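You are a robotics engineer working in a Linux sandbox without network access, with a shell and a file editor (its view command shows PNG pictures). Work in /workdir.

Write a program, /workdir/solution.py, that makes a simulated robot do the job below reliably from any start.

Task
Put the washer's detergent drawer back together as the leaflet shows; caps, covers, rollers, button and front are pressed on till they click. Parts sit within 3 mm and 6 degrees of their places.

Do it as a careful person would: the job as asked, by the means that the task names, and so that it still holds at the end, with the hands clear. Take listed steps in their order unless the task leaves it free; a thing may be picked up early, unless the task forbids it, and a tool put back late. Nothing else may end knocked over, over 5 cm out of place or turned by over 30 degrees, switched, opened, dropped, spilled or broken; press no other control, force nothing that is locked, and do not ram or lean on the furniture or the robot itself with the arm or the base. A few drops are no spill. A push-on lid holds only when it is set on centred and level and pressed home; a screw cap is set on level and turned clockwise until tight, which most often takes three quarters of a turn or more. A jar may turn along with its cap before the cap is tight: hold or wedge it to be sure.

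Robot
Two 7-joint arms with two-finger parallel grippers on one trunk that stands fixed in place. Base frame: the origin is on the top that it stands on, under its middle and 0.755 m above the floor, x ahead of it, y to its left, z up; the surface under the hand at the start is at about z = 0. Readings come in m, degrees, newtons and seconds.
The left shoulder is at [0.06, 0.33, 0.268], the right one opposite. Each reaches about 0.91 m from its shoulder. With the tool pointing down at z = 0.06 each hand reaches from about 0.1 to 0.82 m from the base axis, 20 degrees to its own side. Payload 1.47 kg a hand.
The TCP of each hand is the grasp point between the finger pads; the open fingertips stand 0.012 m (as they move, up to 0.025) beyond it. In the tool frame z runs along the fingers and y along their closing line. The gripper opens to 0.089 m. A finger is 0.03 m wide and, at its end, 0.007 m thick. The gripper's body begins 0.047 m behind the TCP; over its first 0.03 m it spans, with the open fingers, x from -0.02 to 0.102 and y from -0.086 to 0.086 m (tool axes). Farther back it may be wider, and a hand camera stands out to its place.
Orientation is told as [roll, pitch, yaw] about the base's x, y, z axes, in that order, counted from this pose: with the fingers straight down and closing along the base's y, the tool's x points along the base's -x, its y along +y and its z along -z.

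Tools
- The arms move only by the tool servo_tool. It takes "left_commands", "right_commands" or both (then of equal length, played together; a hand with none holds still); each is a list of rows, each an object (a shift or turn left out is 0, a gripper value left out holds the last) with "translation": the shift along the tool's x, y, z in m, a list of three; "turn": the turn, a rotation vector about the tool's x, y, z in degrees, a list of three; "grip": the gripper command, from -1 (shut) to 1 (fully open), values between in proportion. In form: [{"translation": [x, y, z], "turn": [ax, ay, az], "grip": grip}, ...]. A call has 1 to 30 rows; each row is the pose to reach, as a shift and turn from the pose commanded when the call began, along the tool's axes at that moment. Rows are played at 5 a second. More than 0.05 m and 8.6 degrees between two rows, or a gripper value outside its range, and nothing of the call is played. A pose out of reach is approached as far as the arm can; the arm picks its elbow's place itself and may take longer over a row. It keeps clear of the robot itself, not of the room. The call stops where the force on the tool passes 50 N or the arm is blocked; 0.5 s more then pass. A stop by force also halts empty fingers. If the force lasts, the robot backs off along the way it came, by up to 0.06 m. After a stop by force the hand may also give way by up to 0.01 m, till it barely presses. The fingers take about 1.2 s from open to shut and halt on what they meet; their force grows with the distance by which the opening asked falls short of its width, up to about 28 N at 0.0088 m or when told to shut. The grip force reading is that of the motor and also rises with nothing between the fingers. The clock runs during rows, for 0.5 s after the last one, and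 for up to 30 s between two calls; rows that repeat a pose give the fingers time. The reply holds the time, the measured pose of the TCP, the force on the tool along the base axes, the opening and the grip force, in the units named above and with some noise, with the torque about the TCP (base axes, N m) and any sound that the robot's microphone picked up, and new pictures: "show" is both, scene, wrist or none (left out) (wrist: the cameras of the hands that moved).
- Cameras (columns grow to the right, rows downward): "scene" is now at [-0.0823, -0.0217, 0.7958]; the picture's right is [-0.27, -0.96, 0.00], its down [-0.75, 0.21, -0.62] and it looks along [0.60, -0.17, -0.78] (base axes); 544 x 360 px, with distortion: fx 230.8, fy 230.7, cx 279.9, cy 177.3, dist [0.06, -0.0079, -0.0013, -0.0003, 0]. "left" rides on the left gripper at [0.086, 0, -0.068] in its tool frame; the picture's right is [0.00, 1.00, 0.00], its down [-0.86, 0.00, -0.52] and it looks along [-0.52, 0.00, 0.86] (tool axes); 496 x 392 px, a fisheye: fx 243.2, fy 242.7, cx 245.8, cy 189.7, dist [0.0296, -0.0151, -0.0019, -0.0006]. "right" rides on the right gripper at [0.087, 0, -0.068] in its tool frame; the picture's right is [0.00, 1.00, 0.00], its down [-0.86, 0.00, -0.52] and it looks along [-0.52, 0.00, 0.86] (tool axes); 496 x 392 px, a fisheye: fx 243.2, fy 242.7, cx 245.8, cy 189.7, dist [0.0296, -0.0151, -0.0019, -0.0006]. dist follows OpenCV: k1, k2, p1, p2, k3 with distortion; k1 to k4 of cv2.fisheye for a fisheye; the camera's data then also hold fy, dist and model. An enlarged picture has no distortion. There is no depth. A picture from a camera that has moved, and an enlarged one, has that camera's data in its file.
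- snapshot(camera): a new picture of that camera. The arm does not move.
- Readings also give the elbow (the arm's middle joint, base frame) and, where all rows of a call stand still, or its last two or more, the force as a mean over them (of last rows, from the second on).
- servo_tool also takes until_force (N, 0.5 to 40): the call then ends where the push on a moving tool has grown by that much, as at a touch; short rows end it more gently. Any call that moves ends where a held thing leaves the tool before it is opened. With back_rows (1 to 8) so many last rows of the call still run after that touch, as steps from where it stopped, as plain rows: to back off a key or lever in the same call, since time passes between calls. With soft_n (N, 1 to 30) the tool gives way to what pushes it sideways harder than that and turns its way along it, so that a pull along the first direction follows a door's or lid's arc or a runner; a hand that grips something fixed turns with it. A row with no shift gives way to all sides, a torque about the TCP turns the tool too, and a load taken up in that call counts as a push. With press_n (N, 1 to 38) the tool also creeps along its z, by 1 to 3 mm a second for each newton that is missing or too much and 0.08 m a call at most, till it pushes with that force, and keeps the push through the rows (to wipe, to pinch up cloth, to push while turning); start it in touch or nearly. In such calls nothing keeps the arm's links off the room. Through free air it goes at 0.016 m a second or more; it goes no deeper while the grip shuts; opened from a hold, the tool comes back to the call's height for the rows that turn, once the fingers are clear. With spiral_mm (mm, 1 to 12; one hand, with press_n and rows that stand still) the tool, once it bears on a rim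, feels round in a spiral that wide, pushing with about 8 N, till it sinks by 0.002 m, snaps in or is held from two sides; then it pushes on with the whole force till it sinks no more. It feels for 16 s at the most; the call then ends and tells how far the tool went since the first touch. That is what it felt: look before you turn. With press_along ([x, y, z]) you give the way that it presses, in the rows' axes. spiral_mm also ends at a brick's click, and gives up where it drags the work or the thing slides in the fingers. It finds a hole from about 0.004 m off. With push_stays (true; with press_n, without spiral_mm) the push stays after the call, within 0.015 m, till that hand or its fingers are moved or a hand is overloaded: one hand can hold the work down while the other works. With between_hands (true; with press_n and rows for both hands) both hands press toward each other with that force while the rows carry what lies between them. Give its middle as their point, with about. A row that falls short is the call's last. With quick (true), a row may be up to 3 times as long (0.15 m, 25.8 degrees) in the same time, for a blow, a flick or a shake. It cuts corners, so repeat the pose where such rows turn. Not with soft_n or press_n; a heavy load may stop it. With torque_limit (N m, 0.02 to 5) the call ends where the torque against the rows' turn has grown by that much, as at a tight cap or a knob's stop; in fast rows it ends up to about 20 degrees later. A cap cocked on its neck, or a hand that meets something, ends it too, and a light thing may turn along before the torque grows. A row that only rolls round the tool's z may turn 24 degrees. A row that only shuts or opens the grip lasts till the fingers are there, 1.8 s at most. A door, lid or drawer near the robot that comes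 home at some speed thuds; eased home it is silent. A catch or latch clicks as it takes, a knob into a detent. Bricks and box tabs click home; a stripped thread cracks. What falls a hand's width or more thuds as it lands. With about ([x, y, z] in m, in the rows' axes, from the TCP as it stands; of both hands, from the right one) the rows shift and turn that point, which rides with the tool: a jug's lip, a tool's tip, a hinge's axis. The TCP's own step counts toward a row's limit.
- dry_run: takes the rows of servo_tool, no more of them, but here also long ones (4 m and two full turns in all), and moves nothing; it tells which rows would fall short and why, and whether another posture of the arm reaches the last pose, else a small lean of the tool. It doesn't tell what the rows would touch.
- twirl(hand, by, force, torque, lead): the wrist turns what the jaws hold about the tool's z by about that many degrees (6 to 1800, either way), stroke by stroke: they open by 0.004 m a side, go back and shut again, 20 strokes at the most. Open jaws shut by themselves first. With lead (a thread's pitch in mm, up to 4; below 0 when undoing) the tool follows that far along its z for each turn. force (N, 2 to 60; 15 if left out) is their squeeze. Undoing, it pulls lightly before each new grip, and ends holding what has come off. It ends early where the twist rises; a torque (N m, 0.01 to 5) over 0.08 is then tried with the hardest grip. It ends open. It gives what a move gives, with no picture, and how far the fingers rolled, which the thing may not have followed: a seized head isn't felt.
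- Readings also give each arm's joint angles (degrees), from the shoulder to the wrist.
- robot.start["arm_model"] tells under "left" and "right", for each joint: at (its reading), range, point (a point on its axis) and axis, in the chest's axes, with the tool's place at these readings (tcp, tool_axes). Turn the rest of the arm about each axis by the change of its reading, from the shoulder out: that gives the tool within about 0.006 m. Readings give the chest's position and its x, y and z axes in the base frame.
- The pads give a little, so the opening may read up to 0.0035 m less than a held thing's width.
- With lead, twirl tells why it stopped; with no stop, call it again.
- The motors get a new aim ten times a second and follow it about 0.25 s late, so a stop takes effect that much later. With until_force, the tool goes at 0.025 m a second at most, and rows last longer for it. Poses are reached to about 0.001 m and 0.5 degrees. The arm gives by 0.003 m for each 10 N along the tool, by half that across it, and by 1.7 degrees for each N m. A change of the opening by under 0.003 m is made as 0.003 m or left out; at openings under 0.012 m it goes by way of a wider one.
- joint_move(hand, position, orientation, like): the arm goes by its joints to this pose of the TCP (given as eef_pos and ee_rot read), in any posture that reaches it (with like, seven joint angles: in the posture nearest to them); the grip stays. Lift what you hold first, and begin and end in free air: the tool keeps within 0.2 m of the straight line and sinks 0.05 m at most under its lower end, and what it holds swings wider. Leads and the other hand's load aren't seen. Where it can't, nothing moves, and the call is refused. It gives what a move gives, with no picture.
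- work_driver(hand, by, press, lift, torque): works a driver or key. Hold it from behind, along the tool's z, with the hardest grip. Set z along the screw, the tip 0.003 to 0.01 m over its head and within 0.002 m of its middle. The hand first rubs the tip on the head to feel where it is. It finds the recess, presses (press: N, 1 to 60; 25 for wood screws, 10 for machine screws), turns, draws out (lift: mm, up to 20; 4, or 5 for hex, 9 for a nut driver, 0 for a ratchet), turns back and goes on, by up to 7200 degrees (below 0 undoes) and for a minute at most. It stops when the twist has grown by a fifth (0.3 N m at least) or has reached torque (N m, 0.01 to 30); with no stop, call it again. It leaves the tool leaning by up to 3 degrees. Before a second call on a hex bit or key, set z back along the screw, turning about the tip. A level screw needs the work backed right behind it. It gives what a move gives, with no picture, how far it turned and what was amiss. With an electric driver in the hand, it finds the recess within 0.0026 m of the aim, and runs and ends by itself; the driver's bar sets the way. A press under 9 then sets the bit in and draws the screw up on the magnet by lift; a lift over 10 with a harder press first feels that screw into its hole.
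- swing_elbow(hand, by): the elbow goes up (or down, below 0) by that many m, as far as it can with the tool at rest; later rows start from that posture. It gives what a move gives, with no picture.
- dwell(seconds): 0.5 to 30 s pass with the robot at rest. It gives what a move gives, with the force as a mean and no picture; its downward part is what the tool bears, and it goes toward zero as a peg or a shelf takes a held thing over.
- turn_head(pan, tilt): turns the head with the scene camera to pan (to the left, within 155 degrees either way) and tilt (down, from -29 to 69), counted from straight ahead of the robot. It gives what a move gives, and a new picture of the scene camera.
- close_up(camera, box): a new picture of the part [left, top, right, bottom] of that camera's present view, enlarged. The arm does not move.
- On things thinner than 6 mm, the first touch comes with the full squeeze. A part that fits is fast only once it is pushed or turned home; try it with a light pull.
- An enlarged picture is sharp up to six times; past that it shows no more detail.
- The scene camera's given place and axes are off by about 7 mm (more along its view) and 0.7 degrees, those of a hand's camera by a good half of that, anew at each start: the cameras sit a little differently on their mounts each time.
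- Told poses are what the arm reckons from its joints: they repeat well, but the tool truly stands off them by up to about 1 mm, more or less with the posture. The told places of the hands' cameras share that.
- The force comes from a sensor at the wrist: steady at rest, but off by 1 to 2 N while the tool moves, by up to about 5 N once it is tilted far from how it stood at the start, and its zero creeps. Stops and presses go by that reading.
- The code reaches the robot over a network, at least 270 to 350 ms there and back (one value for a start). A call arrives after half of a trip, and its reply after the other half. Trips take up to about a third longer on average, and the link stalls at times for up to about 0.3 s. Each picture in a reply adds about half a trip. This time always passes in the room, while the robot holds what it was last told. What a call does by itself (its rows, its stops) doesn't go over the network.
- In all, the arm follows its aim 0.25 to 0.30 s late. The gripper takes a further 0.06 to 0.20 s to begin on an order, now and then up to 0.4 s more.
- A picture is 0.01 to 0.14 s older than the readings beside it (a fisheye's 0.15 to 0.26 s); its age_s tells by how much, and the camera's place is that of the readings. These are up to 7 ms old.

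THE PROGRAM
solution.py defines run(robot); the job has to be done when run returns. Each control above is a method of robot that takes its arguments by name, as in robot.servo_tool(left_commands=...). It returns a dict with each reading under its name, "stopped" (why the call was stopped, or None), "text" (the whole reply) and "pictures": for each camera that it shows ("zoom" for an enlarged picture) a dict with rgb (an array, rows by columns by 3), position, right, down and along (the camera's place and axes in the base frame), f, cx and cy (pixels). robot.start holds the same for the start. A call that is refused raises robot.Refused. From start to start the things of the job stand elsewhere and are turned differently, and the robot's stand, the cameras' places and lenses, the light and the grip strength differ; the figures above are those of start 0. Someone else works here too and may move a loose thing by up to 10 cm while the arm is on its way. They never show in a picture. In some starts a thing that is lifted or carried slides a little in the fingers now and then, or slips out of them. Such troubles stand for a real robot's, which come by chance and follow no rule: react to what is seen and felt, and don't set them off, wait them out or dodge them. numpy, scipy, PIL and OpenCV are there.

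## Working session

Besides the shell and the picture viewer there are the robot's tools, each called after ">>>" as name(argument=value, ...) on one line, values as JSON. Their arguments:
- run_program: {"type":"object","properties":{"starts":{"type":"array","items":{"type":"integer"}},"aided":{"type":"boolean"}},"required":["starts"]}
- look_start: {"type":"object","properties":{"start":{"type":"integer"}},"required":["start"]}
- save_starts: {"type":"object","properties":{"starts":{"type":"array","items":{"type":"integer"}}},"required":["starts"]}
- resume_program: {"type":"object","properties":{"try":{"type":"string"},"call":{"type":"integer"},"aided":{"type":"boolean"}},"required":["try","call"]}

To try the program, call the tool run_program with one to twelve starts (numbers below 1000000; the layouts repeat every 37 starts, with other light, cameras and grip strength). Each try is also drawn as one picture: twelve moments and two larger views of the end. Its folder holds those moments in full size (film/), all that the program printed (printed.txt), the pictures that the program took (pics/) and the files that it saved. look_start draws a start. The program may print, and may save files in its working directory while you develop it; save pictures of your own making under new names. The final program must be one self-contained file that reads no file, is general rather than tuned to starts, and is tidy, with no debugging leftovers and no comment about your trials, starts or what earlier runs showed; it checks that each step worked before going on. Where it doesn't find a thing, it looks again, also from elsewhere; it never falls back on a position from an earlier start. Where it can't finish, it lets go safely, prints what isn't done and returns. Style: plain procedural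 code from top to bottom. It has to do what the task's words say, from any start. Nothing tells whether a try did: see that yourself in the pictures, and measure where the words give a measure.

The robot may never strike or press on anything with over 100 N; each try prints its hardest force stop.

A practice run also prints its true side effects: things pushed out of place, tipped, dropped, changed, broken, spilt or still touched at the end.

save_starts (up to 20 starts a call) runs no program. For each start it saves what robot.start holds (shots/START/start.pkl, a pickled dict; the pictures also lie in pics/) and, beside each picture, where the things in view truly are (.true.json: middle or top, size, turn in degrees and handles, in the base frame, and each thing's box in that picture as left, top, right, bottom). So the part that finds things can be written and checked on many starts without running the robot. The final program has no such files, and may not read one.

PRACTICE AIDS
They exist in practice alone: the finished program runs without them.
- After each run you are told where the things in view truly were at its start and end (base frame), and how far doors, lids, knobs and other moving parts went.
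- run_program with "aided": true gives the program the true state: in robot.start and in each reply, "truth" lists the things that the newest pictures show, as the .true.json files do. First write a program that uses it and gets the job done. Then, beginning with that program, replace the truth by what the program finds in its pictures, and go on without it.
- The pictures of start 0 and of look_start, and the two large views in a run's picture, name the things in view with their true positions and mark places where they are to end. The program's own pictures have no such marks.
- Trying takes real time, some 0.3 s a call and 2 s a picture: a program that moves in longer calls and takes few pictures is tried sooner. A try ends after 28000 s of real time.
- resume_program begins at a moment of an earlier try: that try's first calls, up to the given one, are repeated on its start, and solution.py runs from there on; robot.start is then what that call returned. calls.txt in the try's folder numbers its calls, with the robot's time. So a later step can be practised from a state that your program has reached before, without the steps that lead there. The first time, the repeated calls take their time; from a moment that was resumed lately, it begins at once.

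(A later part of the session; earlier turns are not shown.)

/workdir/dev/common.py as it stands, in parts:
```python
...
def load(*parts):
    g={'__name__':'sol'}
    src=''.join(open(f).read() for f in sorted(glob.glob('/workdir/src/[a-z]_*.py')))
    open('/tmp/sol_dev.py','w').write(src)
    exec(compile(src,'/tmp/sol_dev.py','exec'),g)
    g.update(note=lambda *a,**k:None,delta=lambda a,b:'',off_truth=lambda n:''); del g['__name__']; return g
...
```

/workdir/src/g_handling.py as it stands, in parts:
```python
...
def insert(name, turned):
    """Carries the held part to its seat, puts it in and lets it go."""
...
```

```bash
cd /workdir; cat src/g_handling.py src/h_leaflet.py src/z_run.py
```

```text
# ---------------------------------------------------------------------------------- handling


def take(name, hold, width):
    """Measures the part from close by, grips it and lifts it."""
    one, around = things[name], obstacles(name)
    hover = drawn_back(one["pose"] @ hold, 28)
    aside = [aloft(raised(hover, 22) @ frame(side * 60 * Y)) for side in (-1, 1)]
    aside = [pose for pose in sorted(aside, key=lambda pose: norm(pose[:3, 3] - SHOULDER[HAND]))
             if reaches(HAND, pose) and clearance(pose, 70, around) > 5]
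    hover = raised(hover, 22) if clearance(raised(hover, 22), 70, around) > 5 else aloft(hover)
    views = []
    for pose in aside[:1] + [hover]:
        travel(pose, width=70)
        views.append(look(HAND, centre(name), one["shape"]["radius"] + 25))
    pose, seen = refit(name, views, [3, 3, 0.5, 0.7, 0.7, 2.5])
    note(name, "seen", round(seen, 2), delta(one["pose"], pose), off_truth(name), stance(HAND, pose @ hold).round(), width, draw=(views[0], [name]))
    if seen < SEEN or apart(one["shape"], pose, one["pose"]) > 12:
        raise RuntimeError("it isn't where it was")
    one["pose"] = settled(name, pose)
    grip = one["pose"] @ hold
    one["missed"].append(grip)
    gape = max(14, width + 12) if clearance(grip, width + 12, around) > 1.5 else roomy(width)
    set_fingers(HAND, gape)
    on_floor = lowest(grip, width) < floor_under(grip, width) + 1.2
    touched = go(drawn_back(grip, 28), pace=10, rest=0, until_force=8) or go(raised(grip, 2 * on_floor), pace=5, until_force=5)
    if on_floor and not touched:
        touched = go(raised(grip, -5), pace=1.5, until_force=2.5)
    note(name, "down", touched, on_floor, delta(grip, tool(HAND)))
    if touched and offset(grip, tool(HAND)) > 4.5:
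        go(drawn_back(aims[HAND], 20), pace=10)
        raise RuntimeError("the hand has met something on its way down")
    set_fingers(HAND, width - 5)
    note(name, "gripped", opening(HAND), force(HAND))
    if abs(opening(HAND) - width) > 2:
        set_fingers(HAND, gape)
        go(drawn_back(aims[HAND], 20), pace=10)
        raise RuntimeError("the fingers haven't got it properly")
    one["missed"].pop()
    held.update(name=name, hold=inv(one["pose"]) @ tool(HAND), width=opening(HAND))
    go(aloft(aims[HAND]), pace=10, rest=0)


def let_go():
    width = held["width"]
    held.clear()
    set_fingers(HAND, roomy(width))
    go(drawn_back(aims[HAND], 28), pace=10, rest=0)


def set_down(pose):
    """Lowers the held part to this pose, till it touches, and lets it go."""
    put = pose @ held["hold"]
    travel(raised(put, 20))
    touched = go(raised(put, -10), pace=2.5, until_force=2.5)
    note(held["name"], "set down", touched, delta(put, tool(HAND)), stance(HAND, put).round(), round(tilt_of(pose)))
    let_go()


def set_right(name, holds):
    """Sets the part down on a free spot, upright or a quarter turn nearer to that."""
    for hold, width, pose in resting_plans(name, holds):
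        grip, put = things[name]["pose"] @ hold, pose @ hold
        if passable(HAND, aloft(grip), grip, raised(grip, 110), raised(put, 110), put):
            take(name, hold, width)
            set_down(pose)
            return
    raise RuntimeError("there is no way to take it as it lies")


def measure_at_seat(name):
    """Measures the host and the held part in the same pictures. Returns whether they show the drawer."""
    one, host = things[name], things[name]["host"]
    views = [look(HAND, seat(name)[:3, 3] + one["entry"] * Z, 110), look(HAND, centre(name) - 8 * Z, one["shape"]["radius"] + 22)]
    if not follow_drawer(views):
        return False
    if host != "drawer":
        pose, seen = refit(host, views, [0.7, 0.5, 0.3, 0.2, 0.2, 0.5])
        note(host, round(seen, 2), delta(seat(host), pose))
        if seen > SEEN:
            set_pose(host, pose)
    views = views[1:] + head_view((centre(name) + centre("drawer")) / 2)
    basis = tool(HAND) @ frame(15 * Z)
    found = [refit(name, views, [2.5 * slide, 0.7, 2 * slide, 0.2, 2.5 * slide, 0.15], basis) for slide in (1, 3.5)]
    pose, seen = found[found[1][1] > found[0][1] + 0.04]
    note(name, "in hand", [round(entry[1], 2) for entry in found], delta(basis, pose @ inv(one["pose"]) @ basis), draw=(views[-1], [name]))
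    if seen > 0.7 * SEEN:
        one["pose"], held["hold"] = pose, inv(pose) @ tool(HAND)
    return True


def enter(name, turned, spread):
    """Feels the held part into the mouth of its seat, up to spread mm off. Returns its pose at the seat, or None."""
    one, hold, depth = things[name], turned @ held["hold"], 4.5
    heel, entry = one["heel"], one["entry"]
    if heel:
        shifts = [side * spread * Y for side in (0, 0.35, -0.35, 0.7, -0.7)]
        tipped = frame((heel - 2.5, 0, 0), (6 if heel > 40 else 10) * Y) @ frame(-heel * X)
    else:
        shifts, tipped = [0 * X] + [spread * bearing(angle + 20 * spread) for angle in range(0, 360, 60)], np.eye(4)
    if one["shape"] is FRONT and go(*[raised(seat(name) @ frame(2 * X) @ hold, entry + more) for more in (15, 7)], pace=4, until_force=4):
        return None
    for shift in shifts:
        target = seat(name) @ frame(shift)
        put = target @ tipped @ hold
        if go(raised(put, entry + 5), raised(put, entry + 2), pace=5, rest=0, until_force=6):
            return None
        go(raised(put, entry - depth), pace=1.5, until_force=3 if heel or one["shape"] is FRONT else 7)
        note(name, "enter", np.round(shift, 1), delta(raised(target @ tipped, entry), tool(HAND) @ inv(hold)), force(HAND))
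        if tool(HAND)[2, 3] - put[2, 3] < entry - depth + 1.8:
            if heel:
                target = target @ frame(1.2 * X)
                go(raised(target @ frame(2.5 * X) @ tipped @ hold, entry - depth + 0.7), pace=2, rest=0)
                go(raised(target @ hold, entry - depth + 0.7), pace=1.5, until_force=5)
                note(name, "level", delta(raised(target, entry), tool(HAND) @ inv(hold)), force(HAND))
            return target @ turned
        go(raised(aims[HAND], 4), pace=4, rest=0)
    return None


def insert(name, turned):
    """Carries the held part to its seat, puts it in and lets it go."""
    one = things[name]
    rim = things[one["host"]]["shape"]["boxes"][1, 1, 2] - one["seat"][2, 3]
    for spread in 1.5, 2.2, 2.8:
        travel(aloft(seat(name) @ turned @ held["hold"]))
        if not follow_drawer([look(HAND, seat(name)[:3, 3] + one["entry"] * Z, 130)], 4):
            find_drawer()
            continue
        travel(raised(seat(name) @ turned @ held["hold"], max(one["entry"], rim, 20) + 12))
        if not measure_at_seat(name):
            continue
        short = release_height(name, seat(name) @ turned @ held["hold"], held["width"], obstacles(name))
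        if short is None:
            raise RuntimeError("it has slid too far in the fingers")
        target, clicks = enter(name, turned, spread), link["clicks"]
        if target is not None:
            put = raised(target @ held["hold"], short)
            for push in 6, 12:
                go(raised(put, 0 if short else -1.5), pace=3, until_force=push)
                note(name, "in", short, delta(put, tool(HAND)), force(HAND))
                if tool(HAND)[2, 3] - put[2, 3] < 3.5:
                    let_go()
                    one["pose"], one["clicked"] = seat(name) @ turned, link["clicks"] > clicks
                    return
        go(aloft(aims[HAND]), pace=6, rest=0)
    raise RuntimeError("it doesn't go in")


def press(name):
    """Presses on the part with the fingertips, ever harder, till it clicks."""
    one, gape = things[name], things[name]["gape"]
    spot = carry(seat(name), (-4 * bool(gape), 0, one["shape"]["skin"][:, 2].max() + fingertip(gape)))
    top = min((tool_pose(spot, yaw_of(seat(name)) + yaw + 90 * (not gape)) for yaw in (0, 180)), key=twist_cost)
    travel(raised(top, 16), width=None)
    set_fingers(HAND, gape)
    clicks, idle = link["clicks"], force(HAND)
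    touched = go(raised(top, -5), pace=2.5, until_force=3)
    proud = tool(HAND)[2, 3] - top[2, 3]
    note(name, "touch", touched, round(proud, 1))
    top = raised(top, proud)
    if touched and proud < 6:
        for _ in range(14):
            push = force(HAND) - idle
            if link["clicks"] > clicks or push[2] > 40.5:
                break
            # The arm gives under the push, upward and away from its shoulder; the command makes up for both.
            give = min(6, 43 - push[2]) * (0.55 * Z + 0.28 * bearing(outward(HAND, spot)))
            shift = (0.7 * (top[:3, 3] - tool(HAND)[:3, 3]) + 0.15 * push) * [1, 1, 0] - give
            go(frame(shift) @ about(aims[HAND][:3, 3], frame(turn=0.7 * turn_of(top @ inv(tool(HAND))))) @ aims[HAND], pace=2.5, rest=2)
            note(name, "press", (force(HAND) - idle).round(1), (tool(HAND)[:3, 3] - top[:3, 3]).round(1), link["clicks"] - clicks)
    go(top, raised(top, 25), pace=8, rest=0)
    if link["clicks"] == clicks:
        raise RuntimeError("it hasn't clicked")
    one["clicked"] = True


def check(name):
    """Makes sure by sight that the part sits in its place."""
    here = aloft(aims[HAND])
    travel(min((here @ frame(side * 35 * Y) for side in (-1, 1)), key=lambda pose: norm(pose[:3, 3] - SHOULDER[HAND])), width=70)
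    views = [look(HAND, centre(name), things[name]["shape"]["radius"] + 50)]
    if not follow_drawer(views):
        raise RuntimeError("the drawer isn't where it was")
    things[name]["pose"], seen = refit(name, views + head_view(centre(name)), [1, 1, 3, 1, 1, 1])
    note(name, "after", round(seen, 2), delta(seat(name), things[name]["pose"]), off_truth(name), draw=(views[0], [name]))
    if seen < SEEN or not at_seat(name):
        raise RuntimeError("it isn't seen in its place")


def withdraw():
    """After a mishap: brings the hand up over all parts, and sets down what it still holds."""
    ask("dwell", seconds=0.5)
    if held and abs(opening(HAND) - held["width"]) > 1.5:
        held.clear()
    go(aloft(aims[HAND]), pace=10)
    if held:
        for _, _, pose in resting_plans(held["name"], [(0, held["hold"], held["width"])]):
            set_down(pose)
            return
        go(raised(aims[HAND], -overhead(aims[HAND])), pace=4, until_force=3)
        let_go()


def fit_part(name, in_doubt):
    """Fits the part, looking for it first if its place is in doubt and anew after each mishap. Returns whether that has worked."""
    one = things[name]
    for _ in range(12):
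        try:
            if in_doubt:
                withdraw()
                if not follow_drawer(views_of(centre("drawer"), 150, 260, 15, 1), 4):
                    find_drawer()
                find(name)
            in_doubt = True
            if not at_seat(name):
                one["clicked"] = False
                plan = fitting_plan(name, usual_holds(name))
                holds = [] if plan else list(pinch_holds(name))
                plan = plan or fitting_plan(name, holds)
                note(name, "plan", plan is not None, len(holds))
                if plan is None:
                    set_right(name, holds)
                    continue
                take(name, *plan[:2])
                insert(name, plan[2])
            if one["gape"] is not None and not one["clicked"]:
                press(name)
            check(name)
            one["fitted"] = True
            return True
        except (RuntimeError, link["robot"].Refused) as mishap:
            print(f"{name}: {mishap}")
            note("MISHAP", name, mishap, tool(HAND)[:3, 3].round())
            in_doubt = True
    return False


# ---------------------------------------------------------------------------------- the leaflet

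# The leaflet is a board on a foot. Its x runs down the page to the foot, its z out of the page.
LEAFLET_PLACE = frame((275, 0, 133), 60 * Y)    # upright, in the free space between the arms
SIDES = {"left": 1, "right": -1}


def search_leaflet(camera, point, slopes, heights):
    """The pose at which the camera sees most of the leaflet's board near the point, at about one of these slopes; else None."""
    view, found = look(camera, point, 380), []
    attitudes = [spin(yaw) @ frame(turn=slope * Y) for slope in slopes for yaw in range(-48, 49, 6)]
    for pose in candidates(LEAFLET, "white", view, heights, lambda sight: attitudes, [0], (), (point, 200), 5):
        for slack in [20, 20, 20, 5, 5, 5], [6, 6, 6, 2, 2, 2]:
            pose, seen = fit(LEAFLET, "white", pose, [view], slack)
        if abs(pose[2, 3] - np.mean(heights)) < 40:
            found.append((pose, seen * min(1, len(outline(LEAFLET, pose, view)[0]) / (0.5 * len(LEAFLET["points"])))))
    pose, seen = best(found)
    things["leaflet"]["pose"] = pose if seen > 0.77 else None
    note("leaflet", [round(entry[1], 2) for entry in found], pose is not None and (pose[:3, 3].round(), turn_of(pose).round()), draw=(view, ["leaflet"]))
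    return things["leaflet"]["pose"]


def find_leaflet():
    """The leaflet's pose, fallen over the work or standing before it; None if it is seen in neither way."""
    fallen = SWEEP[0] + 90 * Z, (-25, -35, -45), (105, 135)
    board = search_leaflet("scene", *fallen)
    for spot in np.array([(330, -170, 133), (330, -20, 133)]):
        if board is None:
            travel(viewpoint(spot, 430, 180, 40, -19))
            board = search_leaflet(HAND, spot, (60,), (133,))
    if board is None:
        travel(viewpoint(fallen[0], 430, 180, 5))
        board = search_leaflet(HAND, *fallen)
    return board


def beside_leaflet(hand, board, gap):
    """The tool pose at which the sides of both open fingers stand this far from the board's edge, their tips slanting under it."""
    side = SIDES[hand]
    return board @ frame((55, side * (210 + gap), -4), -10 * side * X) @ tool_pose((0, 15 * side, -6), 90)


def between(start, end, share):
    """The pose at this share of the way from one pose to another."""
    change = inv(start) @ end
    return start @ frame(share * change[:3, 3], share * turn_of(change))


def move_beside(start, end, count, **options):
    """Moves both hands from one (board's pose, gap) to another in so many rows."""
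    way = [(between(start[0], end[0], share), start[1] + share * (end[1] - start[1])) for share in np.minimum(1, np.arange(1, count + 3) / count)]
    return play({hand: [beside_leaflet(hand, *step) for step in way] for hand in SIDES}, **options)


def stand_leaflet_up(board):
    """Takes the leaflet between both hands, lifts it off the work and stands it upright between the arms."""
    gap, above = 35, board @ frame(60 * Z)
    for hand in SIDES:
        move(hand, aloft(beside_leaflet(hand, above, gap), 340), width=70)
        trim_aim(hand)
        if move(hand, beside_leaflet(hand, above, gap), pace=5, until_force=8):
            raise RuntimeError("a hand has met something over it")
    if move_beside((above, gap), (board, gap), 12, until_force=6):
        raise RuntimeError("a hand has met something beside it")
    idle = {hand: force(hand) for hand in SIDES}
    move_beside((board, gap), (board, -12), 20, until_force=5)
    gap = np.mean([side * (aims[hand] - beside_leaflet(hand, board, 0))[:3, 3] @ board[:3, 1] for hand, side in SIDES.items()])
    note("touched", gap)
    if abs(gap) > 9:
        raise RuntimeError("it isn't between the hands")
    for goal in board, aloft(board, 285), frame((380, 0, 285), 60 * Y), raised(LEAFLET_PLACE, 100), raised(LEAFLET_PLACE, 30):
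        start, change = board, inv(board) @ goal
        count = 5 if goal is board else int(np.ceil(max(norm(change[:3, 3]) / 35, norm(turn_of(change)) / 9)))
        for share in np.arange(1, count + 1) / count:
            squeeze = np.mean([side * (force(hand) - idle[hand]) @ board[:3, 1] for hand, side in SIDES.items()])
            if squeeze < 3 and goal is not start:
                raise RuntimeError("it has slipped from between the hands")
            step = between(start, goal, share), gap - 0.17 * np.clip(14 - squeeze, -12, 12)
            note("carry", round(squeeze, 1), round(gap, 1), board[:3, 3].round(), force("left"), force("right"), link["left_elbow"], link["right_elbow"])
            move_beside((board, gap), step, 10)
            board, gap = step
    move_beside((board, gap), (raised(board, -60), gap), 20, until_force=4)
    board = raised(board, np.mean([aims[hand][2, 3] - beside_leaflet(hand, board, gap)[2, 3] for hand in SIDES]))
    note("stood", board[:3, 3].round(), force("left"), force("right"))
    move_beside((board, gap), (board, 15), 15)


def park(hand):
    """Takes the hand aside and up, out of the head's view of the work."""
    spot = tool_pose((430, SIDES[hand] * 500, 340), 180)
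    if offset(spot, aims[hand]) > 10:
        aside = frame(30 * SIDES[hand] * Y) @ aims[hand]
        move(hand, aside, aloft(aside, 360), spot, pace=25)
        trim_aim(hand)


def clear_leaflet():
    """Notes where the leaflet stands. If it has fallen over the work, stands it up first."""
    things["leaflet"] = thing(LEAFLET, "white", 180)
    for _ in range(5):
        try:
            for hand in SIDES:
                park(hand)
            board = find_leaflet()
            if board is None or board[0, 3] < 330:
                return
            park(HAND)
            stand_leaflet_up(board)
        except RuntimeError as mishap:
            print(f"leaflet: {mishap}")
    raise RuntimeError("the leaflet is in the way")


# ---------------------------------------------------------------------------------- the job


def look_over(names):
    """Looks at the drawer from several sides, and marks the parts that aren't seen in their places as not fitted."""
    views = views_of(centre("drawer"), 150, 240, 25)
    if not follow_drawer(views, 4):
        find_drawer()
        views = views_of(centre("drawer"), 150, 240, 25)
    for name in names:
        pose, seen = refit(name, views, [1, 1, 2, 1, 1, 1])
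        note(name, "looked over", round(seen, 2), delta(seat(name), pose), off_truth(name))
        things[name]["pose"] = pose
        things[name]["fitted"] = seen > 0.8 * SEEN and at_seat(name)


def run(robot):
    connect(robot)
    parts = parts_in_order()
    things.clear()
    things.update(parts, drawer=thing(DRAWER, "white", 360))
    try:
        for hand, side in SIDES.items():
            move(hand, aloft(aims[hand], 350))
        for hand, side in SIDES.items():
            unfold(hand, (430, side * 500, 340))
        clear_leaflet()
        calibrate_cameras()
        survey(list(parts))
        if all(fit_part(name, parts[name]["pose"] is None) for name in parts):
            look_over(parts)
            all(fit_part(name, True) for name in parts if not parts[name]["fitted"])
        withdraw()
        go(raised(aims[HAND], 120))
    except (RuntimeError, robot.Refused) as mishap:
        print(f"Stopped: {mishap}")
    left = [name for name, one in parts.items() if not one["fitted"]]
    print("Not fitted: " + ", ".join(left) if left else "The drawer is back together.")
```

```bash
cd /workdir; cat dev/x_log.py dev/build.sh dev/rp.py dev/replay.py dev/common.py dev/fits.py; cat dev/x_drop.py; ls runs/024_start22 | head -30
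```

```text
# ---- development only
import pickle as _pickle, re as _re, traceback as _tb
_LOG=open('log.txt','w'); _N=[0]; _CALLS=[]
_NAMES={'detergent drawer':'drawer','liquid gate':'teal divider','powder baffle':'grey divider','prewash divider':'red divider','bleach cup':'yellow cup','softener cup':'blue cup','yellow siphon cap':'yellow cap','blue siphon cap':'blue cap','yellow cup cover':'yellow cover','blue cup cover':'blue cover','guide roller':'roller','release button':'button','drawer front panel':'front','detergent drawer leaflet':'stand'}
_TRUTH={}
def delta(a,b):
    d=inv(a)@b; return '['+' '.join('%.1f'%v for v in np.r_[d[:3,3],turn_of(d)])+']'
def off_truth(name):
    c=[t for k,t in _TRUTH.items() if _NAMES.get(t['name'])==name.replace('left ','').replace('right ','')]
    if not c or things[name]['pose'] is None: return '?'
    t=min(c,key=lambda t:norm(np.array(t['centre'])*1000-centre(name)))
    return 'off %s yaw %.1f tilt %s'%((centre(name)-np.array(t['centre'])*1000).round(1).tolist(),(yaw_of(things[name]['pose'])-t['yaw']+180)%180-90,t['tilt'])
def note(*a,reply=None,draw=None,hand='right'):
    s=' '.join(str(round(float(x),2) if isinstance(x,float) else x) for x in a).replace('np.float64','')
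    if reply is not None:
        extra=[l for l in reply['text'].split('\n') if not _re.match(r'(time_s|left[_ ]|right[_ ]|chest |head pan)',l)]
        s+=' F%s w%.1f/%.1f '%(reply.get(hand+'_contact_force'),1000*reply['left_width'],1000*reply['right_width'])+' '.join(e.replace('the force on the tool changed by as much as was asked; the commanded pose now lies on the row\'s line, as far along as the tool got','UF') for e in extra)
    if draw is not None:
        v,names=draw; im=v['rgb'].copy()
        for k,n in enumerate(names):
            if things[n]['pose'] is not None:
                for u in outline(things[n]['shape'],things[n]['pose'],v,others(n))[1].round().astype(int): im[u[1],u[0]]=((255,0,255),(0,255,255))[k%2]
        _N[0]+=1; cv2.imwrite('d%03d.png'%_N[0],im[...,::-1]); s+=' <d%d>'%_N[0]
    _LOG.write('%d %.0f %s\n'%(len(_CALLS),link['time_s'],s)); _LOG.flush()
_ask=ask
def ask(name,**k):
    try: r=_ask(name,**k)
    except Exception as e:
        _CALLS.append((name,k,e.args)); raise
    _CALLS.append((name,k,r))
    for t in r.get('truth') or []:
        key=t['name']
        if key=='guide roller': key+=str(sum(1 for u in r['truth'][:r['truth'].index(t)] if u['name']==key))
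        _TRUTH[key]=t
    if r.get('stopped') and 'as much as was asked' not in str(r['stopped']): _LOG.write('%d STOP %s\n'%(len(_CALLS),r['stopped']))
    for l in r['text'].split('\n'):
        if _re.search('sound|heard|short',l): _LOG.write('%d TEXT %s\n'%(len(_CALLS),l[:200]))
    return r
_run=run
def run(robot):
    try: _run(robot)
    except Exception:
        _LOG.write(_tb.format_exc()); raise
    finally:
        _LOG.flush(); _pickle.dump((dict(robot.start),_CALLS,_FITS),open('calls.pkl','wb'))
_FITS=[]
_refit=refit
def refit(name,views,slack,basis=None):
    pose,seen=_refit(name,views,slack,basis)
    if name!='drawer' and 'lenses' in globals():
        _FITS.append(dict(call=len(_CALLS),name=name,pose=pose,seen=seen,held=bool(held),views=[{k:v[k] for k in('rgb','f','centre','told','camera','robot')} for v in views],
          lenses={c:{k:l[k].copy() for k in('correction','white')} for c,l in lenses.items()},poses={n:t['pose'] for n,t in things.items()}))
    return pose,seen
#!/bin/sh
cd /workdir; cat src/[a-z]_*.py dev/x_log.py $1 > solution.py; python3 -m py_compile solution.py
"""replay a run's calls with the current sources; stops at call N and hands over"""
from common import *
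class Done(BaseException): pass
class Refused(Exception): pass
def zooms(run):
    start,calls=pickle.load(open(f'../runs/{run}/calls.pkl','rb'))[:2]
    return start,calls
def pic(calls,i):
    r=calls[i-1][2]; return np.asarray(list(r['pictures'].values())[0]['rgb'])
if __name__=='__main__':
    ims=[];lab=[]
    for a in sys.argv[2:]:
        d,*idx=a.split(':'); s,c=zooms(d)
        for i in idx:
            im=cv2.imread(f'../runs/{d}/d{int(i[1:]):03d}.png')[...,::-1] if i[0]=='d' else pic(c,int(i))
            ims.append(cv2.resize(im,(400,400),interpolation=cv2.INTER_AREA)); lab.append(f'{d[-4:]} {i}')
    write('a.png',grid(ims,int(sys.argv[1]),lab))
import sys,os,pickle
run=sys.argv[1]; d='/workdir/runs/'+run
start,calls=pickle.load(open(d+'/calls.pkl','rb'))[:2]
class R:
    class Refused(Exception): pass
    def __init__(s): s.start=start; s.i=0
    def dry_run(s,**k): return {'text':'every row is in reach'}
    def __getattr__(s,n):
        def f(**k):
            c=calls[s.i]; s.i+=1; assert c[0]==n,(s.i,c[0],n); return c[2]
        return f
src=open(d+'/solution.py').read().split('# ---- development only')[0]+open('/workdir/dev/x_log.py').read()
os.makedirs('/tmp/rp/'+run,exist_ok=True); os.chdir('/tmp/rp/'+run)
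g={}; exec(compile(src,'sol','exec'),g); g['run'](R())
import sys,pickle,glob,time
import numpy as np,cv2
from ps import grid,write
def load(*parts):
    g={'__name__':'sol'}
    src=''.join(open(f).read() for f in sorted(glob.glob('/workdir/src/[a-z]_*.py')))
    open('/tmp/sol_dev.py','w').write(src)
    exec(compile(src,'/tmp/sol_dev.py','exec'),g)
    g.update(note=lambda *a,**k:None,delta=lambda a,b:'',off_truth=lambda n:''); del g['__name__']; return g
NAMES={'detergent drawer':'drawer','liquid gate':'teal divider','powder baffle':'grey divider','prewash divider':'red divider','bleach cup':'yellow cup','softener cup':'blue cup','yellow siphon cap':'yellow cap','blue siphon cap':'blue cap','yellow cup cover':'yellow cover','blue cup cover':'blue cover','guide roller':'roller','release button':'button','drawer front panel':'front'}
def true_poses(G,truth):
    out=[]
    for t in truth:
        if t['name'] in NAMES:
            n=NAMES[t['name']]
            T=G['frame']((t['centre'][0]*1000,t['centre'][1]*1000,t['foot_top_z'][0]*1000),(0,0,t['yaw']-90))
            if n=='drawer': T=T@G['frame']((3,0,0))
            out.append((n,T,t))
    return out
from common import *
G=load();globals().update(G)
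def fits(paths):
    for p in paths:
        s,c,F=pickle.load(open(p,'rb'))
        for f in F:
            things.clear(); things.update(parts_in_order(),drawer=thing(DRAWER,'white',360))
            for n,q in f['poses'].items():
                if n not in things: things[n]=thing(TRAY if 'tray' in n else LEAFLET if 'leaf' in n else HOLDER,'green',180)
                things[n]['pose']=q
            for k,l in f['lenses'].items(): lenses[k]=l
            f['run']=p.split('/')[-2]; yield f
if __name__=='__main__':
  S={}
  for f in fits(glob.glob('/tmp/rp/*/calls.pkl')):
    n=f['name']; o=things[n]
    if f['seen']<0.15: continue
    for v in f['views']:
        inner=probes(o['shape'],f['pose'],v,others(n))[2]
        if len(inner)<12: continue
        c,r=np.round(project(v,inner)).astype(int).clip(0,np.array(v['rgb'].shape[1::-1])-1).T
        hsv=cv2.cvtColor(smooth(v)/np.float32(255*lenses[v['camera']]['white']),cv2.COLOR_RGB2HSV)[r,c]; hsv[:,0]=(hsv[:,0]+60)%360-60
        S.setdefault((o['colour'],v['camera'],f['held']),[]).append(np.r_[np.median(hsv,0),likeness(v,o['colour'])[r,c].mean(),support(o['shape'],o['colour'],f['pose'],[v],others(n))])
  for k in sorted(S):
    a=np.array(S[k]); print(k,len(a),' '.join('%s %.2f..%.2f'%(n,a[:,i].min(),a[:,i].max()) for i,n in enumerate(('h','s','v','like','sup'))))

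import pickle
def prep(robot):
    connect(robot)
    things.clear()
    things.update(kit())
    for hand in SHOULDER:
        if tool(hand)[2, 3] < 340:
            move(hand, raised(tool(hand), 350 - tool(hand)[2, 3]))
    unfold("left", (400, 440, 340))
    unfold("right", (520, -250, 340))
    hand, spot = "right", np.array([540, -200, 20.0])
    move(hand, viewpoint(spot, 400, 180, 12, -6), pace=45)
    views = [look(hand, spot, 290)]
    things["drawer"]["pose"], seen = search("drawer", views)
    for yaw, slant, lean, distance in (250, 25, 0, 300), (180, 5, -15, 230), (110, 25, 0, 300), (150, 35, 12, 250):
        move(hand, viewpoint(centre("drawer"), distance, yaw, slant, lean), pace=45)
        views.append(look(hand, centre("drawer"), 150))
    seen = calibrate(hand, views[::-1], 20, [5, 5, 5, 0.6, 0.6, 0.6])
    balance(views[2])
    note("calibrated", round(seen, 2), delta(np.eye(4), lenses[hand]["correction"]), lenses[hand]["white"].round(2))
    for y, names in (-480, ["front", "red divider", "grey divider", "teal divider", "left roller", "right roller"]), (90, [
            "blue cup", "yellow cup", "blue cover", "yellow cover", "blue cap", "yellow cap", "button"]):
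        spot, views = np.array([520, y, 20.0]), []
        for yaw in (140, 180) if y < 0 else (270, 210):
            move(hand, viewpoint(spot, 330, yaw, 25, 0), pace=45)
            views.insert(0, look(hand, spot, 190))
        if y < 0:
            view = look("scene", centre("drawer"), 150)
            seen = calibrate("scene", [view], 0, [7, 7, 12, 0.7, 0.7, 0.7])
            balance(view)
            note("head", round(seen, 2), delta(np.eye(4), lenses["scene"]["correction"]), lenses["scene"]["white"].round(2), draw=(view, ["drawer"]))
        for name in names:
            things[name]["pose"], seen = search(name, views)
            note(name, round(seen, 2), off_truth(name))
        note(draw=(views[0], names))

def run(robot):
    prep(robot); hand='right'; rng=np.random.default_rng(int(abs(robot.start['right_eef_pos'][1])*1e5+things['drawer']['pose'][0,3]*10))
    names=list(things)[1:]; names=[n for n in names if rng.random()<0.62]; V={}; dropped=[]
    for name in names:
        if choose_grip(hand,name) is None: continue
        held=pick(hand,name)
        if not held: move(hand,raised(aims[hand],100)); continue
        hold,width,turned=held
        here=raised(aims[hand],CLEAR+hold[2,3]-aims[hand][2,3]-rng.uniform(0,15))
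        host=things['drawer']['pose']@(things[things[name]['host']]['seat']@things[name]['seat'] if things[name]['host']!='drawer' else things[name]['seat'])
        d=(host[:3,3]-things[name]['pose'][:3,3])*[1,1,0]; u=rng.uniform(0.1,0.9)
        a=frame(d*u)@here@frame(turn=[rng.uniform(-20,20),rng.uniform(-25,25),0]); 
        move(hand,here,a); move(hand,frame(unit(d)*25)@a,width=min(88,width+25),pace=8)
        things[name]['pose']=None; dropped.append(name)
    def shot(p,r,tag):
        v=look(hand,np.array(p,float),r); V.setdefault(tag,[]).append(v); return v
    move(hand,raised(aims[hand],80),width=88)
    T={}
    for y in(-450,-200,80):
        spot=np.array([530,y,20.])
        for yaw in ((140,200) if y<0 else (270,210)):
            move(hand,viewpoint(spot,330,yaw,25,0),pace=45); shot(spot,210,y)
            for i,t in enumerate(link['truth']): T[t['name'],tuple(t['centre'])]=t
    shot_=look('scene',np.array([530,-200,0.]),500)
    for i,t in enumerate(link['truth']): T[t['name'],tuple(t['centre'])]=t
    for k,t in T.items():
        n=_NAMES.get(t['name'])
        if n and any(n in d for d in dropped):
            c=np.array(t['centre'])*1000; print(n,t['centre'],t['tilt'],t['yaw'],t['foot_top_z'])
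            if c[2]<-20 or c[0]<380: continue
            o=outward(hand,c)
            for yaw in(80,180,280):
                p=viewpoint(c,210,o+yaw,30,0)
                if reaches(hand,p):
                    travel(hand,p,150,pace=45); shot(c,things[[d for d in dropped if n in d][0]]['shape']['radius']+35,k)
    pickle.dump(dict(views=V,lenses=lenses,truth=T,dropped=dropped,poses={n:t['pose'] for n,t in things.items()}),open('drop.pkl','wb'))
def seat(name):
    h=things[name]['host']
    return (things[h]['pose'] if h=='drawer' else seat(h))@things[name]['seat']
calls.pkl
calls.txt
d001.png
d002.png
d003.png
d004.png
d005.png
d006.png
d007.png
d008.png
d009.png
d010.png
d011.png
d012.png
d013.png
d014.png
d015.png
d016.png
d017.png
d018.png
d019.png
d020.png
d021.png
d022.png
d023.png
d024.png
d025.png
d026.png
d027.png
d028.png
```

```bash
cd /workdir; grep -n -A22 -m1 "blue cup plan" runs/024_start16/log.txt | cut -c1-260; echo; grep -n -A22 -m1 "blue cup plan" runs/024_start22/log.txt | cut -c1-260
```

```text
62:98 208 blue cup plan True 0
63-102 215 blue cup seen 0.83 [-0.0 0.9 -0.6 -0.3 0.2 0.9] off [-1.6, -0.5, 0.0] yaw -0.9 tilt 0 [474.  34.  69.  -0.   0.   0. 180.] 42.8 <d14>
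64-105 222 blue cup down True False [-0.1 -1.4 -7.9 0.3 0.1 -0.3]
65-106 224 MISHAP blue cup the hand has met something on its way down [473.  35.  97.]
66-110 229 drawer 0.92 [-0.6 0.9 0.2 -0.0 -0.2 -0.1]
67-117 244 yellow cup recognised 0.82 [0.83, 0.0]
68-117 244 blue cap recognised 0.66 [0.66]
69-117 244 yellow cap recognised 0.69 [0.69, 0.23]
70-117 244 blue cup recognised 0.78 [0.78, 0.77, 0.74, 0.73, 0.73]
71-117 244 blue cup inspected [473.  33.  20.] 0.78 off [-1.7, 0.6, 0.0] yaw -0.4 tilt 0 <d15>
72-117 244 blue cup plan False 38
73-121 280 blue cup seen 0.83 [-0.6 0.6 1.4 0.3 -0.4 0.0] off [-1.7, 0.6, 0.0] yaw -0.4 tilt 0 [461.  62.  71.  -0.  35.   0. 179.] 42.8 <d16>
74-124 287 blue cup down False False [-0.4 -0.7 0.0 -0.1 -0.1 -0.0]
75-125 289 blue cup gripped 42.7 [0.5 1.3 0.6]
76-128 301 blue cup set down True [-1.0 -0.8 1.1 0.1 -0.2 0.0] [ 633. -108.   32.  -42.  -24.    0.  120.] 96
77-134 313 drawer 0.91 [0.4 -0.2 -0.1 -0.0 -0.1 -0.0]
78-141 327 blue cup recognised 0.77 [0.76, 0.75, 0.73, 0.73, 0.73]
79-141 327 blue cup inspected [ 655. -147.   20.] 0.77 off [-1.9, 0.7, 0.0] yaw 49.9 tilt 90 <d17>
80-141 327 blue cup plan True 119
81-145 361 blue cup seen 0.8 [-1.0 0.9 -0.3 0.6 0.1 -0.1] off [-1.9, 0.7, 0.0] yaw 49.9 tilt 90 [ 636. -111.   47.  -48.  -27.    0.  120.] 42.8 <d18>
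82-148 368 blue cup down False False [-0.3 0.3 -0.2 -0.2 0.1 0.2]
83-149 371 blue cup gripped 42.3 [ 0.6 -1.1 -3.3]
84-152 379 drawer 0.81 [0.5 -0.3 -0.1 -0.1 0.1 0.1]

94:142 368 blue cup plan True 0
95-146 376 blue cup seen 0.84 [0.1 -0.1 -0.3 -0.4 0.1 0.2] off [-1.2, -1.0, -0.0] yaw -0.2 tilt 0 [526. 108.  69.  -0.   0.   0. 184.] 42.8 <d15>
96-149 383 blue cup down True False [0.5 -0.5 -9.7 0.5 0.2 0.1]
97-150 384 MISHAP blue cup the hand has met something on its way down [526. 110.  99.]
98-154 390 drawer 0.89 [-0.0 0.1 -0.1 0.0 -0.1 -0.1]
99-161 404 yellow cup recognised 0.81 [0.78, 0.0]
100-161 404 blue cap recognised 0.7 [0.7]
101-161 404 yellow cap recognised 0.78 [0.78, 0.23]
102-161 404 blue cup recognised 0.9 [0.9, 0.9, 0.9, 0.1, 0.0]
103-161 404 blue cup inspected [526. 108.  20.] 0.9 off [-0.4, -0.7, 0.0] yaw -0.5 tilt 0 <d16>
104-161 404 blue cup plan True 22
105-165 421 blue cup seen 0.86 [-0.3 0.4 -0.3 0.2 -0.1 -0.0] off [-0.4, -0.7, 0.0] yaw -0.5 tilt 0 [535. 139.  79.   1. -15.   0. 184.] 42.8 <d17>
106-168 428 blue cup down False False [0.9 -0.7 -1.8 0.2 0.1 0.1]
107-169 430 blue cup gripped 41.6 [-1.   0.2  4.4]
108-171 STOP stopped in row 12 (right hand): the held thing left the tool; the commanded pose is now the measured one
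109-171 436 MISHAP blue cup stopped in row 12 (right hand): the held thing left the tool; the commanded pose is now the measured one [ 634. -116.  166.]
110-175 441 drawer 0.87 [-0.1 -0.4 0.1 -0.0 -0.1 -0.0]
111-182 454 blue cup recognised 0.84 [0.87, 0.86, 0.84, 0.84, 0.84]
112-182 454 blue cup inspected [ 624. -116.   20.] 0.84 off [-1.2, -0.7, 0.0] yaw 0.1 tilt 0 <d18>
113-182 454 blue cup plan True 0
114-186 488 blue cup seen 0.9 [-0.4 0.4 -0.2 0.3 0.0 -0.1] off [-1.2, -0.7, 0.0] yaw 0.1 tilt 0 [611. -73.  64.   0.   0.  -0. 176.] 42.8 <d19>
115-189 494 blue cup down False False [0.1 -0.3 0.2 0.4 0.0 0.0]
116-190 497 blue cup gripped 42.8 [-0.2 -0.2  0.3]
```

```bash
cd /workdir; cat > dev/calls.py <<'E'
import sys,pickle,numpy as np
run=sys.argv[1]; a,b=map(int,sys.argv[2:4])
s,c=pickle.load(open(f'/workdir/runs/{run}/calls.pkl','rb'))[:2]
for i in range(a-1,b):
    n,k,r=c[i]
    if isinstance(r,tuple): print(i+1,n,'REFUSED',r); continue
    if 'time_s' not in r: print(i+1,n,k); continue
    rows=k.get('right_commands') or []
    print(i+1,n,len(rows),{x:y for x,y in k.items() if 'commands' not in x},'t',r['time_s'],np.round(np.array(r['right_eef_pos'])*1000,1),r['right_ee_rot'],'F',r['right_contact_force'],'M',r['right_moment'],'w',round(r['right_width']*1000,1),'STOP' if r['stopped'] else '', r.get('right_joint angles'))
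E
python3 dev/calls.py 024_start16 99 108; python3 dev/calls.py 024_start22 143 152
```

```text
99 servo_tool 15 {} t 213.4 [472.5 -27.5 119.6] [0.1, -0.1, 179.1] F [0.0, 0.0, 0.0] M [0.0, 0.0, 0.01] w 70.0  [-7.4, 22.0, 47.0, 115.5, -20.6, 51.0, 51.6]
100 close_up {'camera': 'right', 'box': [60, 79, 264, 283]}
101 servo_tool 3 {} t 215.3 [473.2  32.2 119. ] [0.1, -0.1, 179.1] F [-0.2, 0.1, 0.2] M [-0.02, -0.06, 0.0] w 70.0  [1.4, 29.9, 45.7, 105.7, -25.7, 55.4, 59.3]
102 close_up {'camera': 'right', 'box': [132, 73, 347, 288]}
103 servo_tool 3 {} t 218.1 [473.2  32.2 118.9] [0.1, -0.1, 179.1] F [-0.1, 0.1, 0.0] M [-0.01, -0.04, 0.0] w 54.9  [1.4, 29.9, 45.7, 105.7, -25.6, 55.4, 59.3]
104 servo_tool 3 {'until_force': 8} t 219.9 [473.   33.2  97.1] [0.0, -0.1, -179.9] F [0.1, 0.4, 0.1] M [-0.06, 0.01, 0.01] w 54.9  [2.5, 32.0, 44.2, 106.6, -27.6, 52.8, 59.5]
105 servo_tool 7 {'until_force': 5} t 222.0 [473.4  34.9  77.3] [-0.3, 0.1, -179.8] F [-0.4, -0.3, 1.7] M [0.0, -0.05, 0.0] w 54.9 STOP [3.8, 33.8, 42.5, 107.2, -29.1, 50.1, 60.4]
106 servo_tool 3 {} t 223.6 [473.4  34.8  97.1] [-0.2, 0.1, -179.8] F [0.1, 0.4, 0.1] M [-0.04, 0.0, 0.0] w 54.9  [3.0, 31.8, 43.7, 106.6, -27.2, 52.3, 59.3]
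107 dwell 0 {'seconds': 0.5} t 224.9 [473.4  34.8  96.9] [-0.2, 0.1, -179.9] F [0.1, 0.4, 0.1] M [-0.05, 0.0, 0.0] w 54.9  [3.0, 31.8, 43.7, 106.6, -27.2, 52.3, 59.3]
108 servo_tool 3 {} t 226.4 [473.3  34.6 112.4] [-0.3, 0.1, -179.9] F [0.1, 0.2, 0.0] M [-0.02, 0.0, 0.0] w 54.9  [2.4, 30.3, 44.5, 106.0, -25.7, 54.0, 58.4]
143 servo_tool 14 {} t 373.5 [529.7  47.9 118.8] [0.0, 0.0, -176.1] F [-0.5, 0.1, 0.3] M [-0.02, -0.09, 0.0] w 70.0  [18.9, 34.1, 24.9, 91.4, -16.1, 58.0, 44.7]
144 close_up {'camera': 'right', 'box': [60, 78, 265, 284]}
145 servo_tool 3 {} t 375.5 [525.5 107.7 119. ] [0.0, 0.0, -176.2] F [-0.3, 0.0, 0.1] M [-0.01, -0.06, 0.0] w 70.0  [26.3, 41.5, 24.0, 79.2, -17.6, 63.0, 49.1]
146 close_up {'camera': 'right', 'box': [134, 73, 348, 288]}
147 servo_tool 3 {} t 378.6 [525.5 107.6 118.8] [0.0, 0.0, -176.2] F [-0.3, -0.1, 0.1] M [0.0, -0.06, 0.01] w 48.8  [26.3, 41.5, 24.0, 79.3, -17.6, 62.9, 49.1]
148 servo_tool 3 {'until_force': 8} t 380.4 [525.8 108.2  97.1] [0.0, 0.0, -176.1] F [-0.4, 0.0, 0.3] M [-0.01, -0.07, 0.01] w 48.8  [26.6, 43.1, 23.4, 80.2, -18.1, 60.4, 49.4]
149 servo_tool 7 {'until_force': 5} t 382.6 [526.3 108.7  79.1] [-0.5, 0.2, -176.1] F [0.1, -1.1, 1.7] M [0.05, -0.09, -0.01] w 48.8 STOP [26.6, 44.3, 22.9, 81.4, -18.4, 57.6, 49.5]
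150 servo_tool 3 {} t 384.1 [525.8 109.5  98.7] [-0.4, 0.1, -176.0] F [-0.6, 0.0, -0.1] M [-0.01, -0.1, 0.0] w 48.8  [26.7, 42.8, 23.2, 80.4, -17.8, 60.1, 49.1]
151 dwell 0 {'seconds': 0.5} t 385.5 [525.9 109.5  98.7] [-0.4, 0.1, -176.0] F [-0.6, 0.0, 0.0] M [0.0, -0.1, 0.0] w 48.8  [26.7, 42.8, 23.2, 80.4, -17.8, 60.0, 49.1]
152 servo_tool 3 {} t 387.0 [525.6 109.7 111.9] [-0.4, 0.1, -176.0] F [-0.5, -0.3, -0.1] M [0.04, -0.09, 0.0] w 48.8  [26.6, 41.9, 23.4, 79.7, -17.3, 61.6, 48.9]
```

```bash
cd /workdir/dev; python3 rp.py 3 024_start16:d14:102:d15 024_start22:d15:146:d16
```

```text
(no output)
```

View /workdir/dev/a.png

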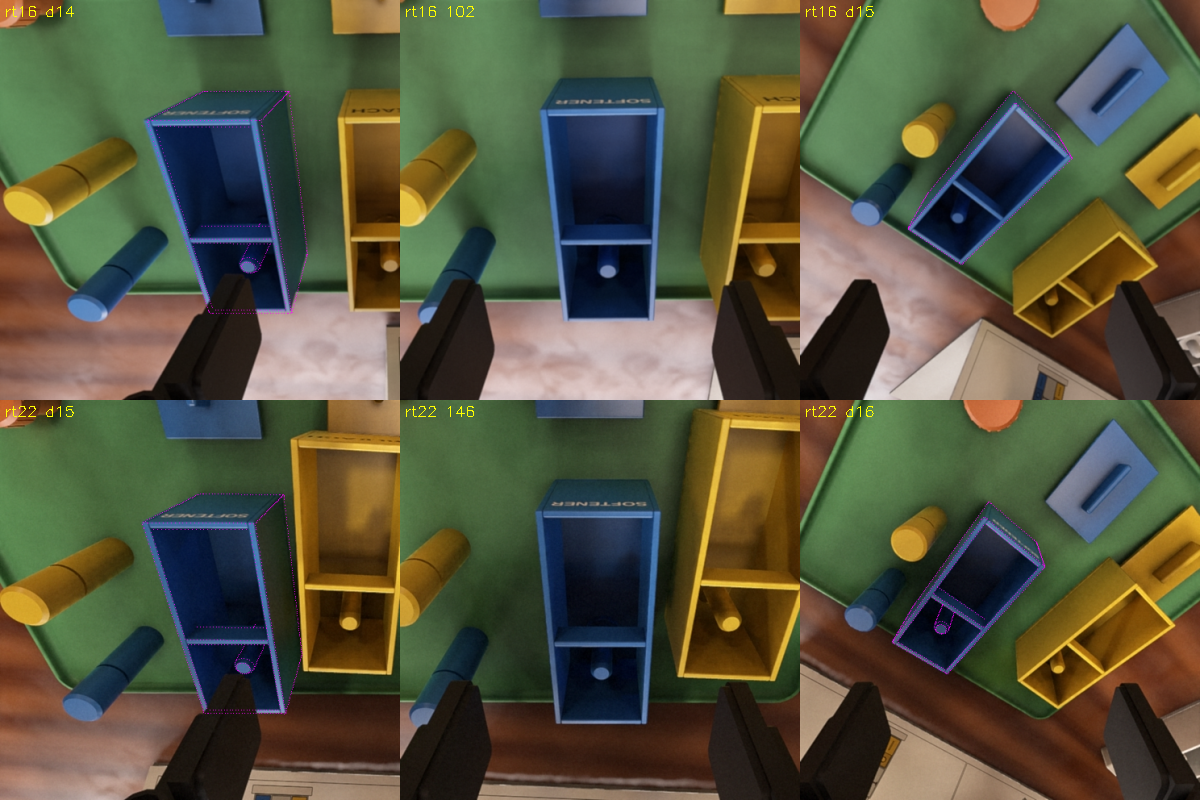

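```bash
cd /workdir; sed -n 1,24p runs/024_start16/log.txt | cut -c1-200; sed -n 30,60p runs/024_start22/log.txt | cut -c1-200; cat > /tmp/q.py <<'E'
import sys; sys.path.insert(0,'/workdir/dev')
import pickle,numpy as np
for run in '024_start16','024_start22':
    s,c,F=pickle.load(open(f'/workdir/runs/{run}/calls.pkl','rb'))
    for f in [f for f in F if f['name']=='blue cup'][:2]:
        print(run,f['call'])
        for n in 'blue cap','yellow cap','yellow cup':
            p=f['poses'][n]
            print(n, None if p is None else (np.linalg.inv(f['pose'])@p)[:3,3].round(1))
E
python3 /tmp/q.py
```

```text
6 11 leaflet [0.52, 0.56, 0.35, 0.42, 0.42] (array([ 472., -283.,  120.]), array([  6., -22.,   2.])) <d1>
8 18 leaflet [0.93, 0.93, 0.93, 0.93, 0.66] (array([ 279., -248.,  136.]), array([-0., 60., -0.])) <d2>
10 21 drawer found 0.77
18 39 calibrated 0.82 [3.4 1.1 -3.0 0.2 -0.3 -0.1] off [-1.1, 0.3, -0.5] yaw -0.5 tilt 0
20 43 head 0.83 [1.7 -1.5 -26.9 -0.9 0.3 0.1]
24 49 tray 0 0.66 [ 499. -547.   -4.] 173
28 58 tray 1 0.68 [508.  45.   0.] 0
28 58 front 0.96 off [-2.2, 1.6, 0.0] yaw -1.0 tilt 0
28 58 blue cup 0.79 off [-1.6, -0.5, 0.0] yaw -0.9 tilt 0
28 58 yellow cup 0.78 off [-1.9, -0.8, -0.0] yaw -2.1 tilt 0
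28 58 teal divider 0.74 off [-2.6, 1.2, 0.0] yaw 0.4 tilt 0
28 58 grey divider 0.77 off [-2.4, 0.9, 0.0] yaw -0.5 tilt 0
28 58 blue cover 0.93 off [-1.3, 0.2, 0.0] yaw 0.0 tilt 0
28 58 yellow cover 0.89 off [-1.3, -0.1, 0.0] yaw 0.0 tilt 0
28 58 red divider 0.75 off [-2.2, 1.4, 0.0] yaw -0.5 tilt 0
28 58 blue cap 0.64 off [-2.0, 0.7, 0.0] yaw 0.0 tilt 0
28 58 yellow cap 0.85 off [-2.0, 0.7, 0.0] yaw 0.0 tilt 0
28 58 button 0.73 off [-2.1, 0.6, 0.0] yaw 0.0 tilt 0
28 58 left roller 0.83 off [-2.1, 1.3, 0.0] yaw 6.0 tilt 0
28 58 right roller 0.71 off [-2.2, 0.1, 0.0] yaw 6.0 tilt 0
28 58  <d3>
28 58  <d4>
28 58 red divider plan True 0
32 95 red divider seen 0.89 [0.5 0.3 0.1 0.4 -0.0 0.4] off [-2.2, 1.4, 0.0] yaw -0.5 tilt 0 [ 508. -466.   71.    0.   -0.    0.  264.] 3 <d5>
41 137 carry 15.7 -6.1 [275.   0. 233.] [-0.2 15.  -1.1] [  0.2 -14.6  -0.3] [0.168, 0.3342, 0.5461] [0.167, -0.319, 0.5459]
42 140 carry 15.1 -5.8 [275.   0. 198.] [ 0.  14.4 -1.3] [  0. -14.   0.] [0.1859, 0.3368, 0.538] [0.185, -0.3171, 0.5379]
44 146 stood [275.   0. 148.] [ 0.6  1.9 -0.8] [-0.8 -1.5  0.1]
50 168 leaflet [0.42, 0.41, 0.27] (array([ 438., -104.,  145.]), array([  4., -23.,   2.])) <d2>
52 174 leaflet [0.94, 0.94, 0.94, 0.94, 0.94] (array([282.,   3., 133.]), array([-0., 60.,  0.])) <d3>
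54 177 drawer found 0.9
62 195 calibrated 0.86 [3.2 0.5 -3.4 0.1 0.0 -0.3] off [-1.3, -0.9, -0.5] yaw 0.3 tilt 0
64 199 head 0.78 [-0.9 -5.2 -9.5 -0.1 0.2 0.3]
68 205 tray 0 0.62 [ 556. -506.   -4.] 174
72 216 tray 1 0.79 [560. 124.  -2.] 4
72 216 front 0.98 off [-1.5, -0.4, 0.0] yaw -0.8 tilt 0
72 216 blue cup 0.92 off [-1.2, -1.0, -0.0] yaw -0.2 tilt 0
72 216 yellow cup 0.89 off [-1.2, -1.2, -0.0] yaw 0.4 tilt 0
72 216 teal divider 0.91 off [-1.1, -0.6, 0.0] yaw 0.5 tilt 0
72 216 grey divider 0.93 off [-1.0, 0.1, 0.0] yaw 0.3 tilt 0
72 216 blue cover 0.96 off [-0.2, -1.2, 0.0] yaw 0.1 tilt 0
72 216 yellow cover 0.92 off [-0.4, -1.8, -0.0] yaw 0.5 tilt 0
72 216 red divider 0.76 off [-1.7, 0.2, 0.0] yaw -0.2 tilt 0
72 216 blue cap 0.69 off [-2.0, -0.3, 0.0] yaw -4.0 tilt 0
72 216 yellow cap 0.65 off [-1.4, -0.8, 0.0] yaw -4.0 tilt 0
72 216 button 0.68 off [-1.0, -0.2, 0.0] yaw -4.0 tilt 0
72 216 left roller 0.89 off [-0.3, -0.2, 0.0] yaw 6.0 tilt 0
72 216 right roller 0.92 off [-136.7, -63.3, 0.0] yaw 6.0 tilt 0
72 216  <d4>
72 216  <d5>
72 216 red divider plan True 0
76 252 red divider seen 0.92 [0.6 -0.8 -0.2 0.2 0.1 0.8] off [-1.7, 0.2, 0.0] yaw -0.2 tilt 0 [ 564. -426.   71.    0.    0.   -0.  265.] 3 <d6>
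79 260 red divider down False False [0.1 0.1 -0.1 -0.2 0.0 -0.1]
80 262 red divider gripped 2.8 [-0.2  0.   0.1]
83 268 drawer 0.84 [0.4 0.6 -0.0 0.0 -0.0 -0.0]
86 270 drawer 0.83 [-0.3 -0.9 0.1 -0.1 -0.1 0.0]
024_start16 102
blue cap [-38.5  74.3   1. ]
yellow cap [17.6 74.4  1.1]
yellow cup [ -0.2 -74.2   0.2]
024_start16 121
blue cap [50.9 45.2 50. ]
yellow cap [-5.2 45.6 50.4]
yellow cup [  12.  -101.5   51.1]
024_start22 146
blue cap [-38.8  74.7   0.7]
yellow cap [18.  74.2  0.8]
yellow cup [ 27.  -57.2  -0. ]
024_start22 165
blue cap [-38.5  43.5   0.3]
yellow cap [17.5 43.1  0.2]
yellow cup [ 25.3 -88.    0.6]
```

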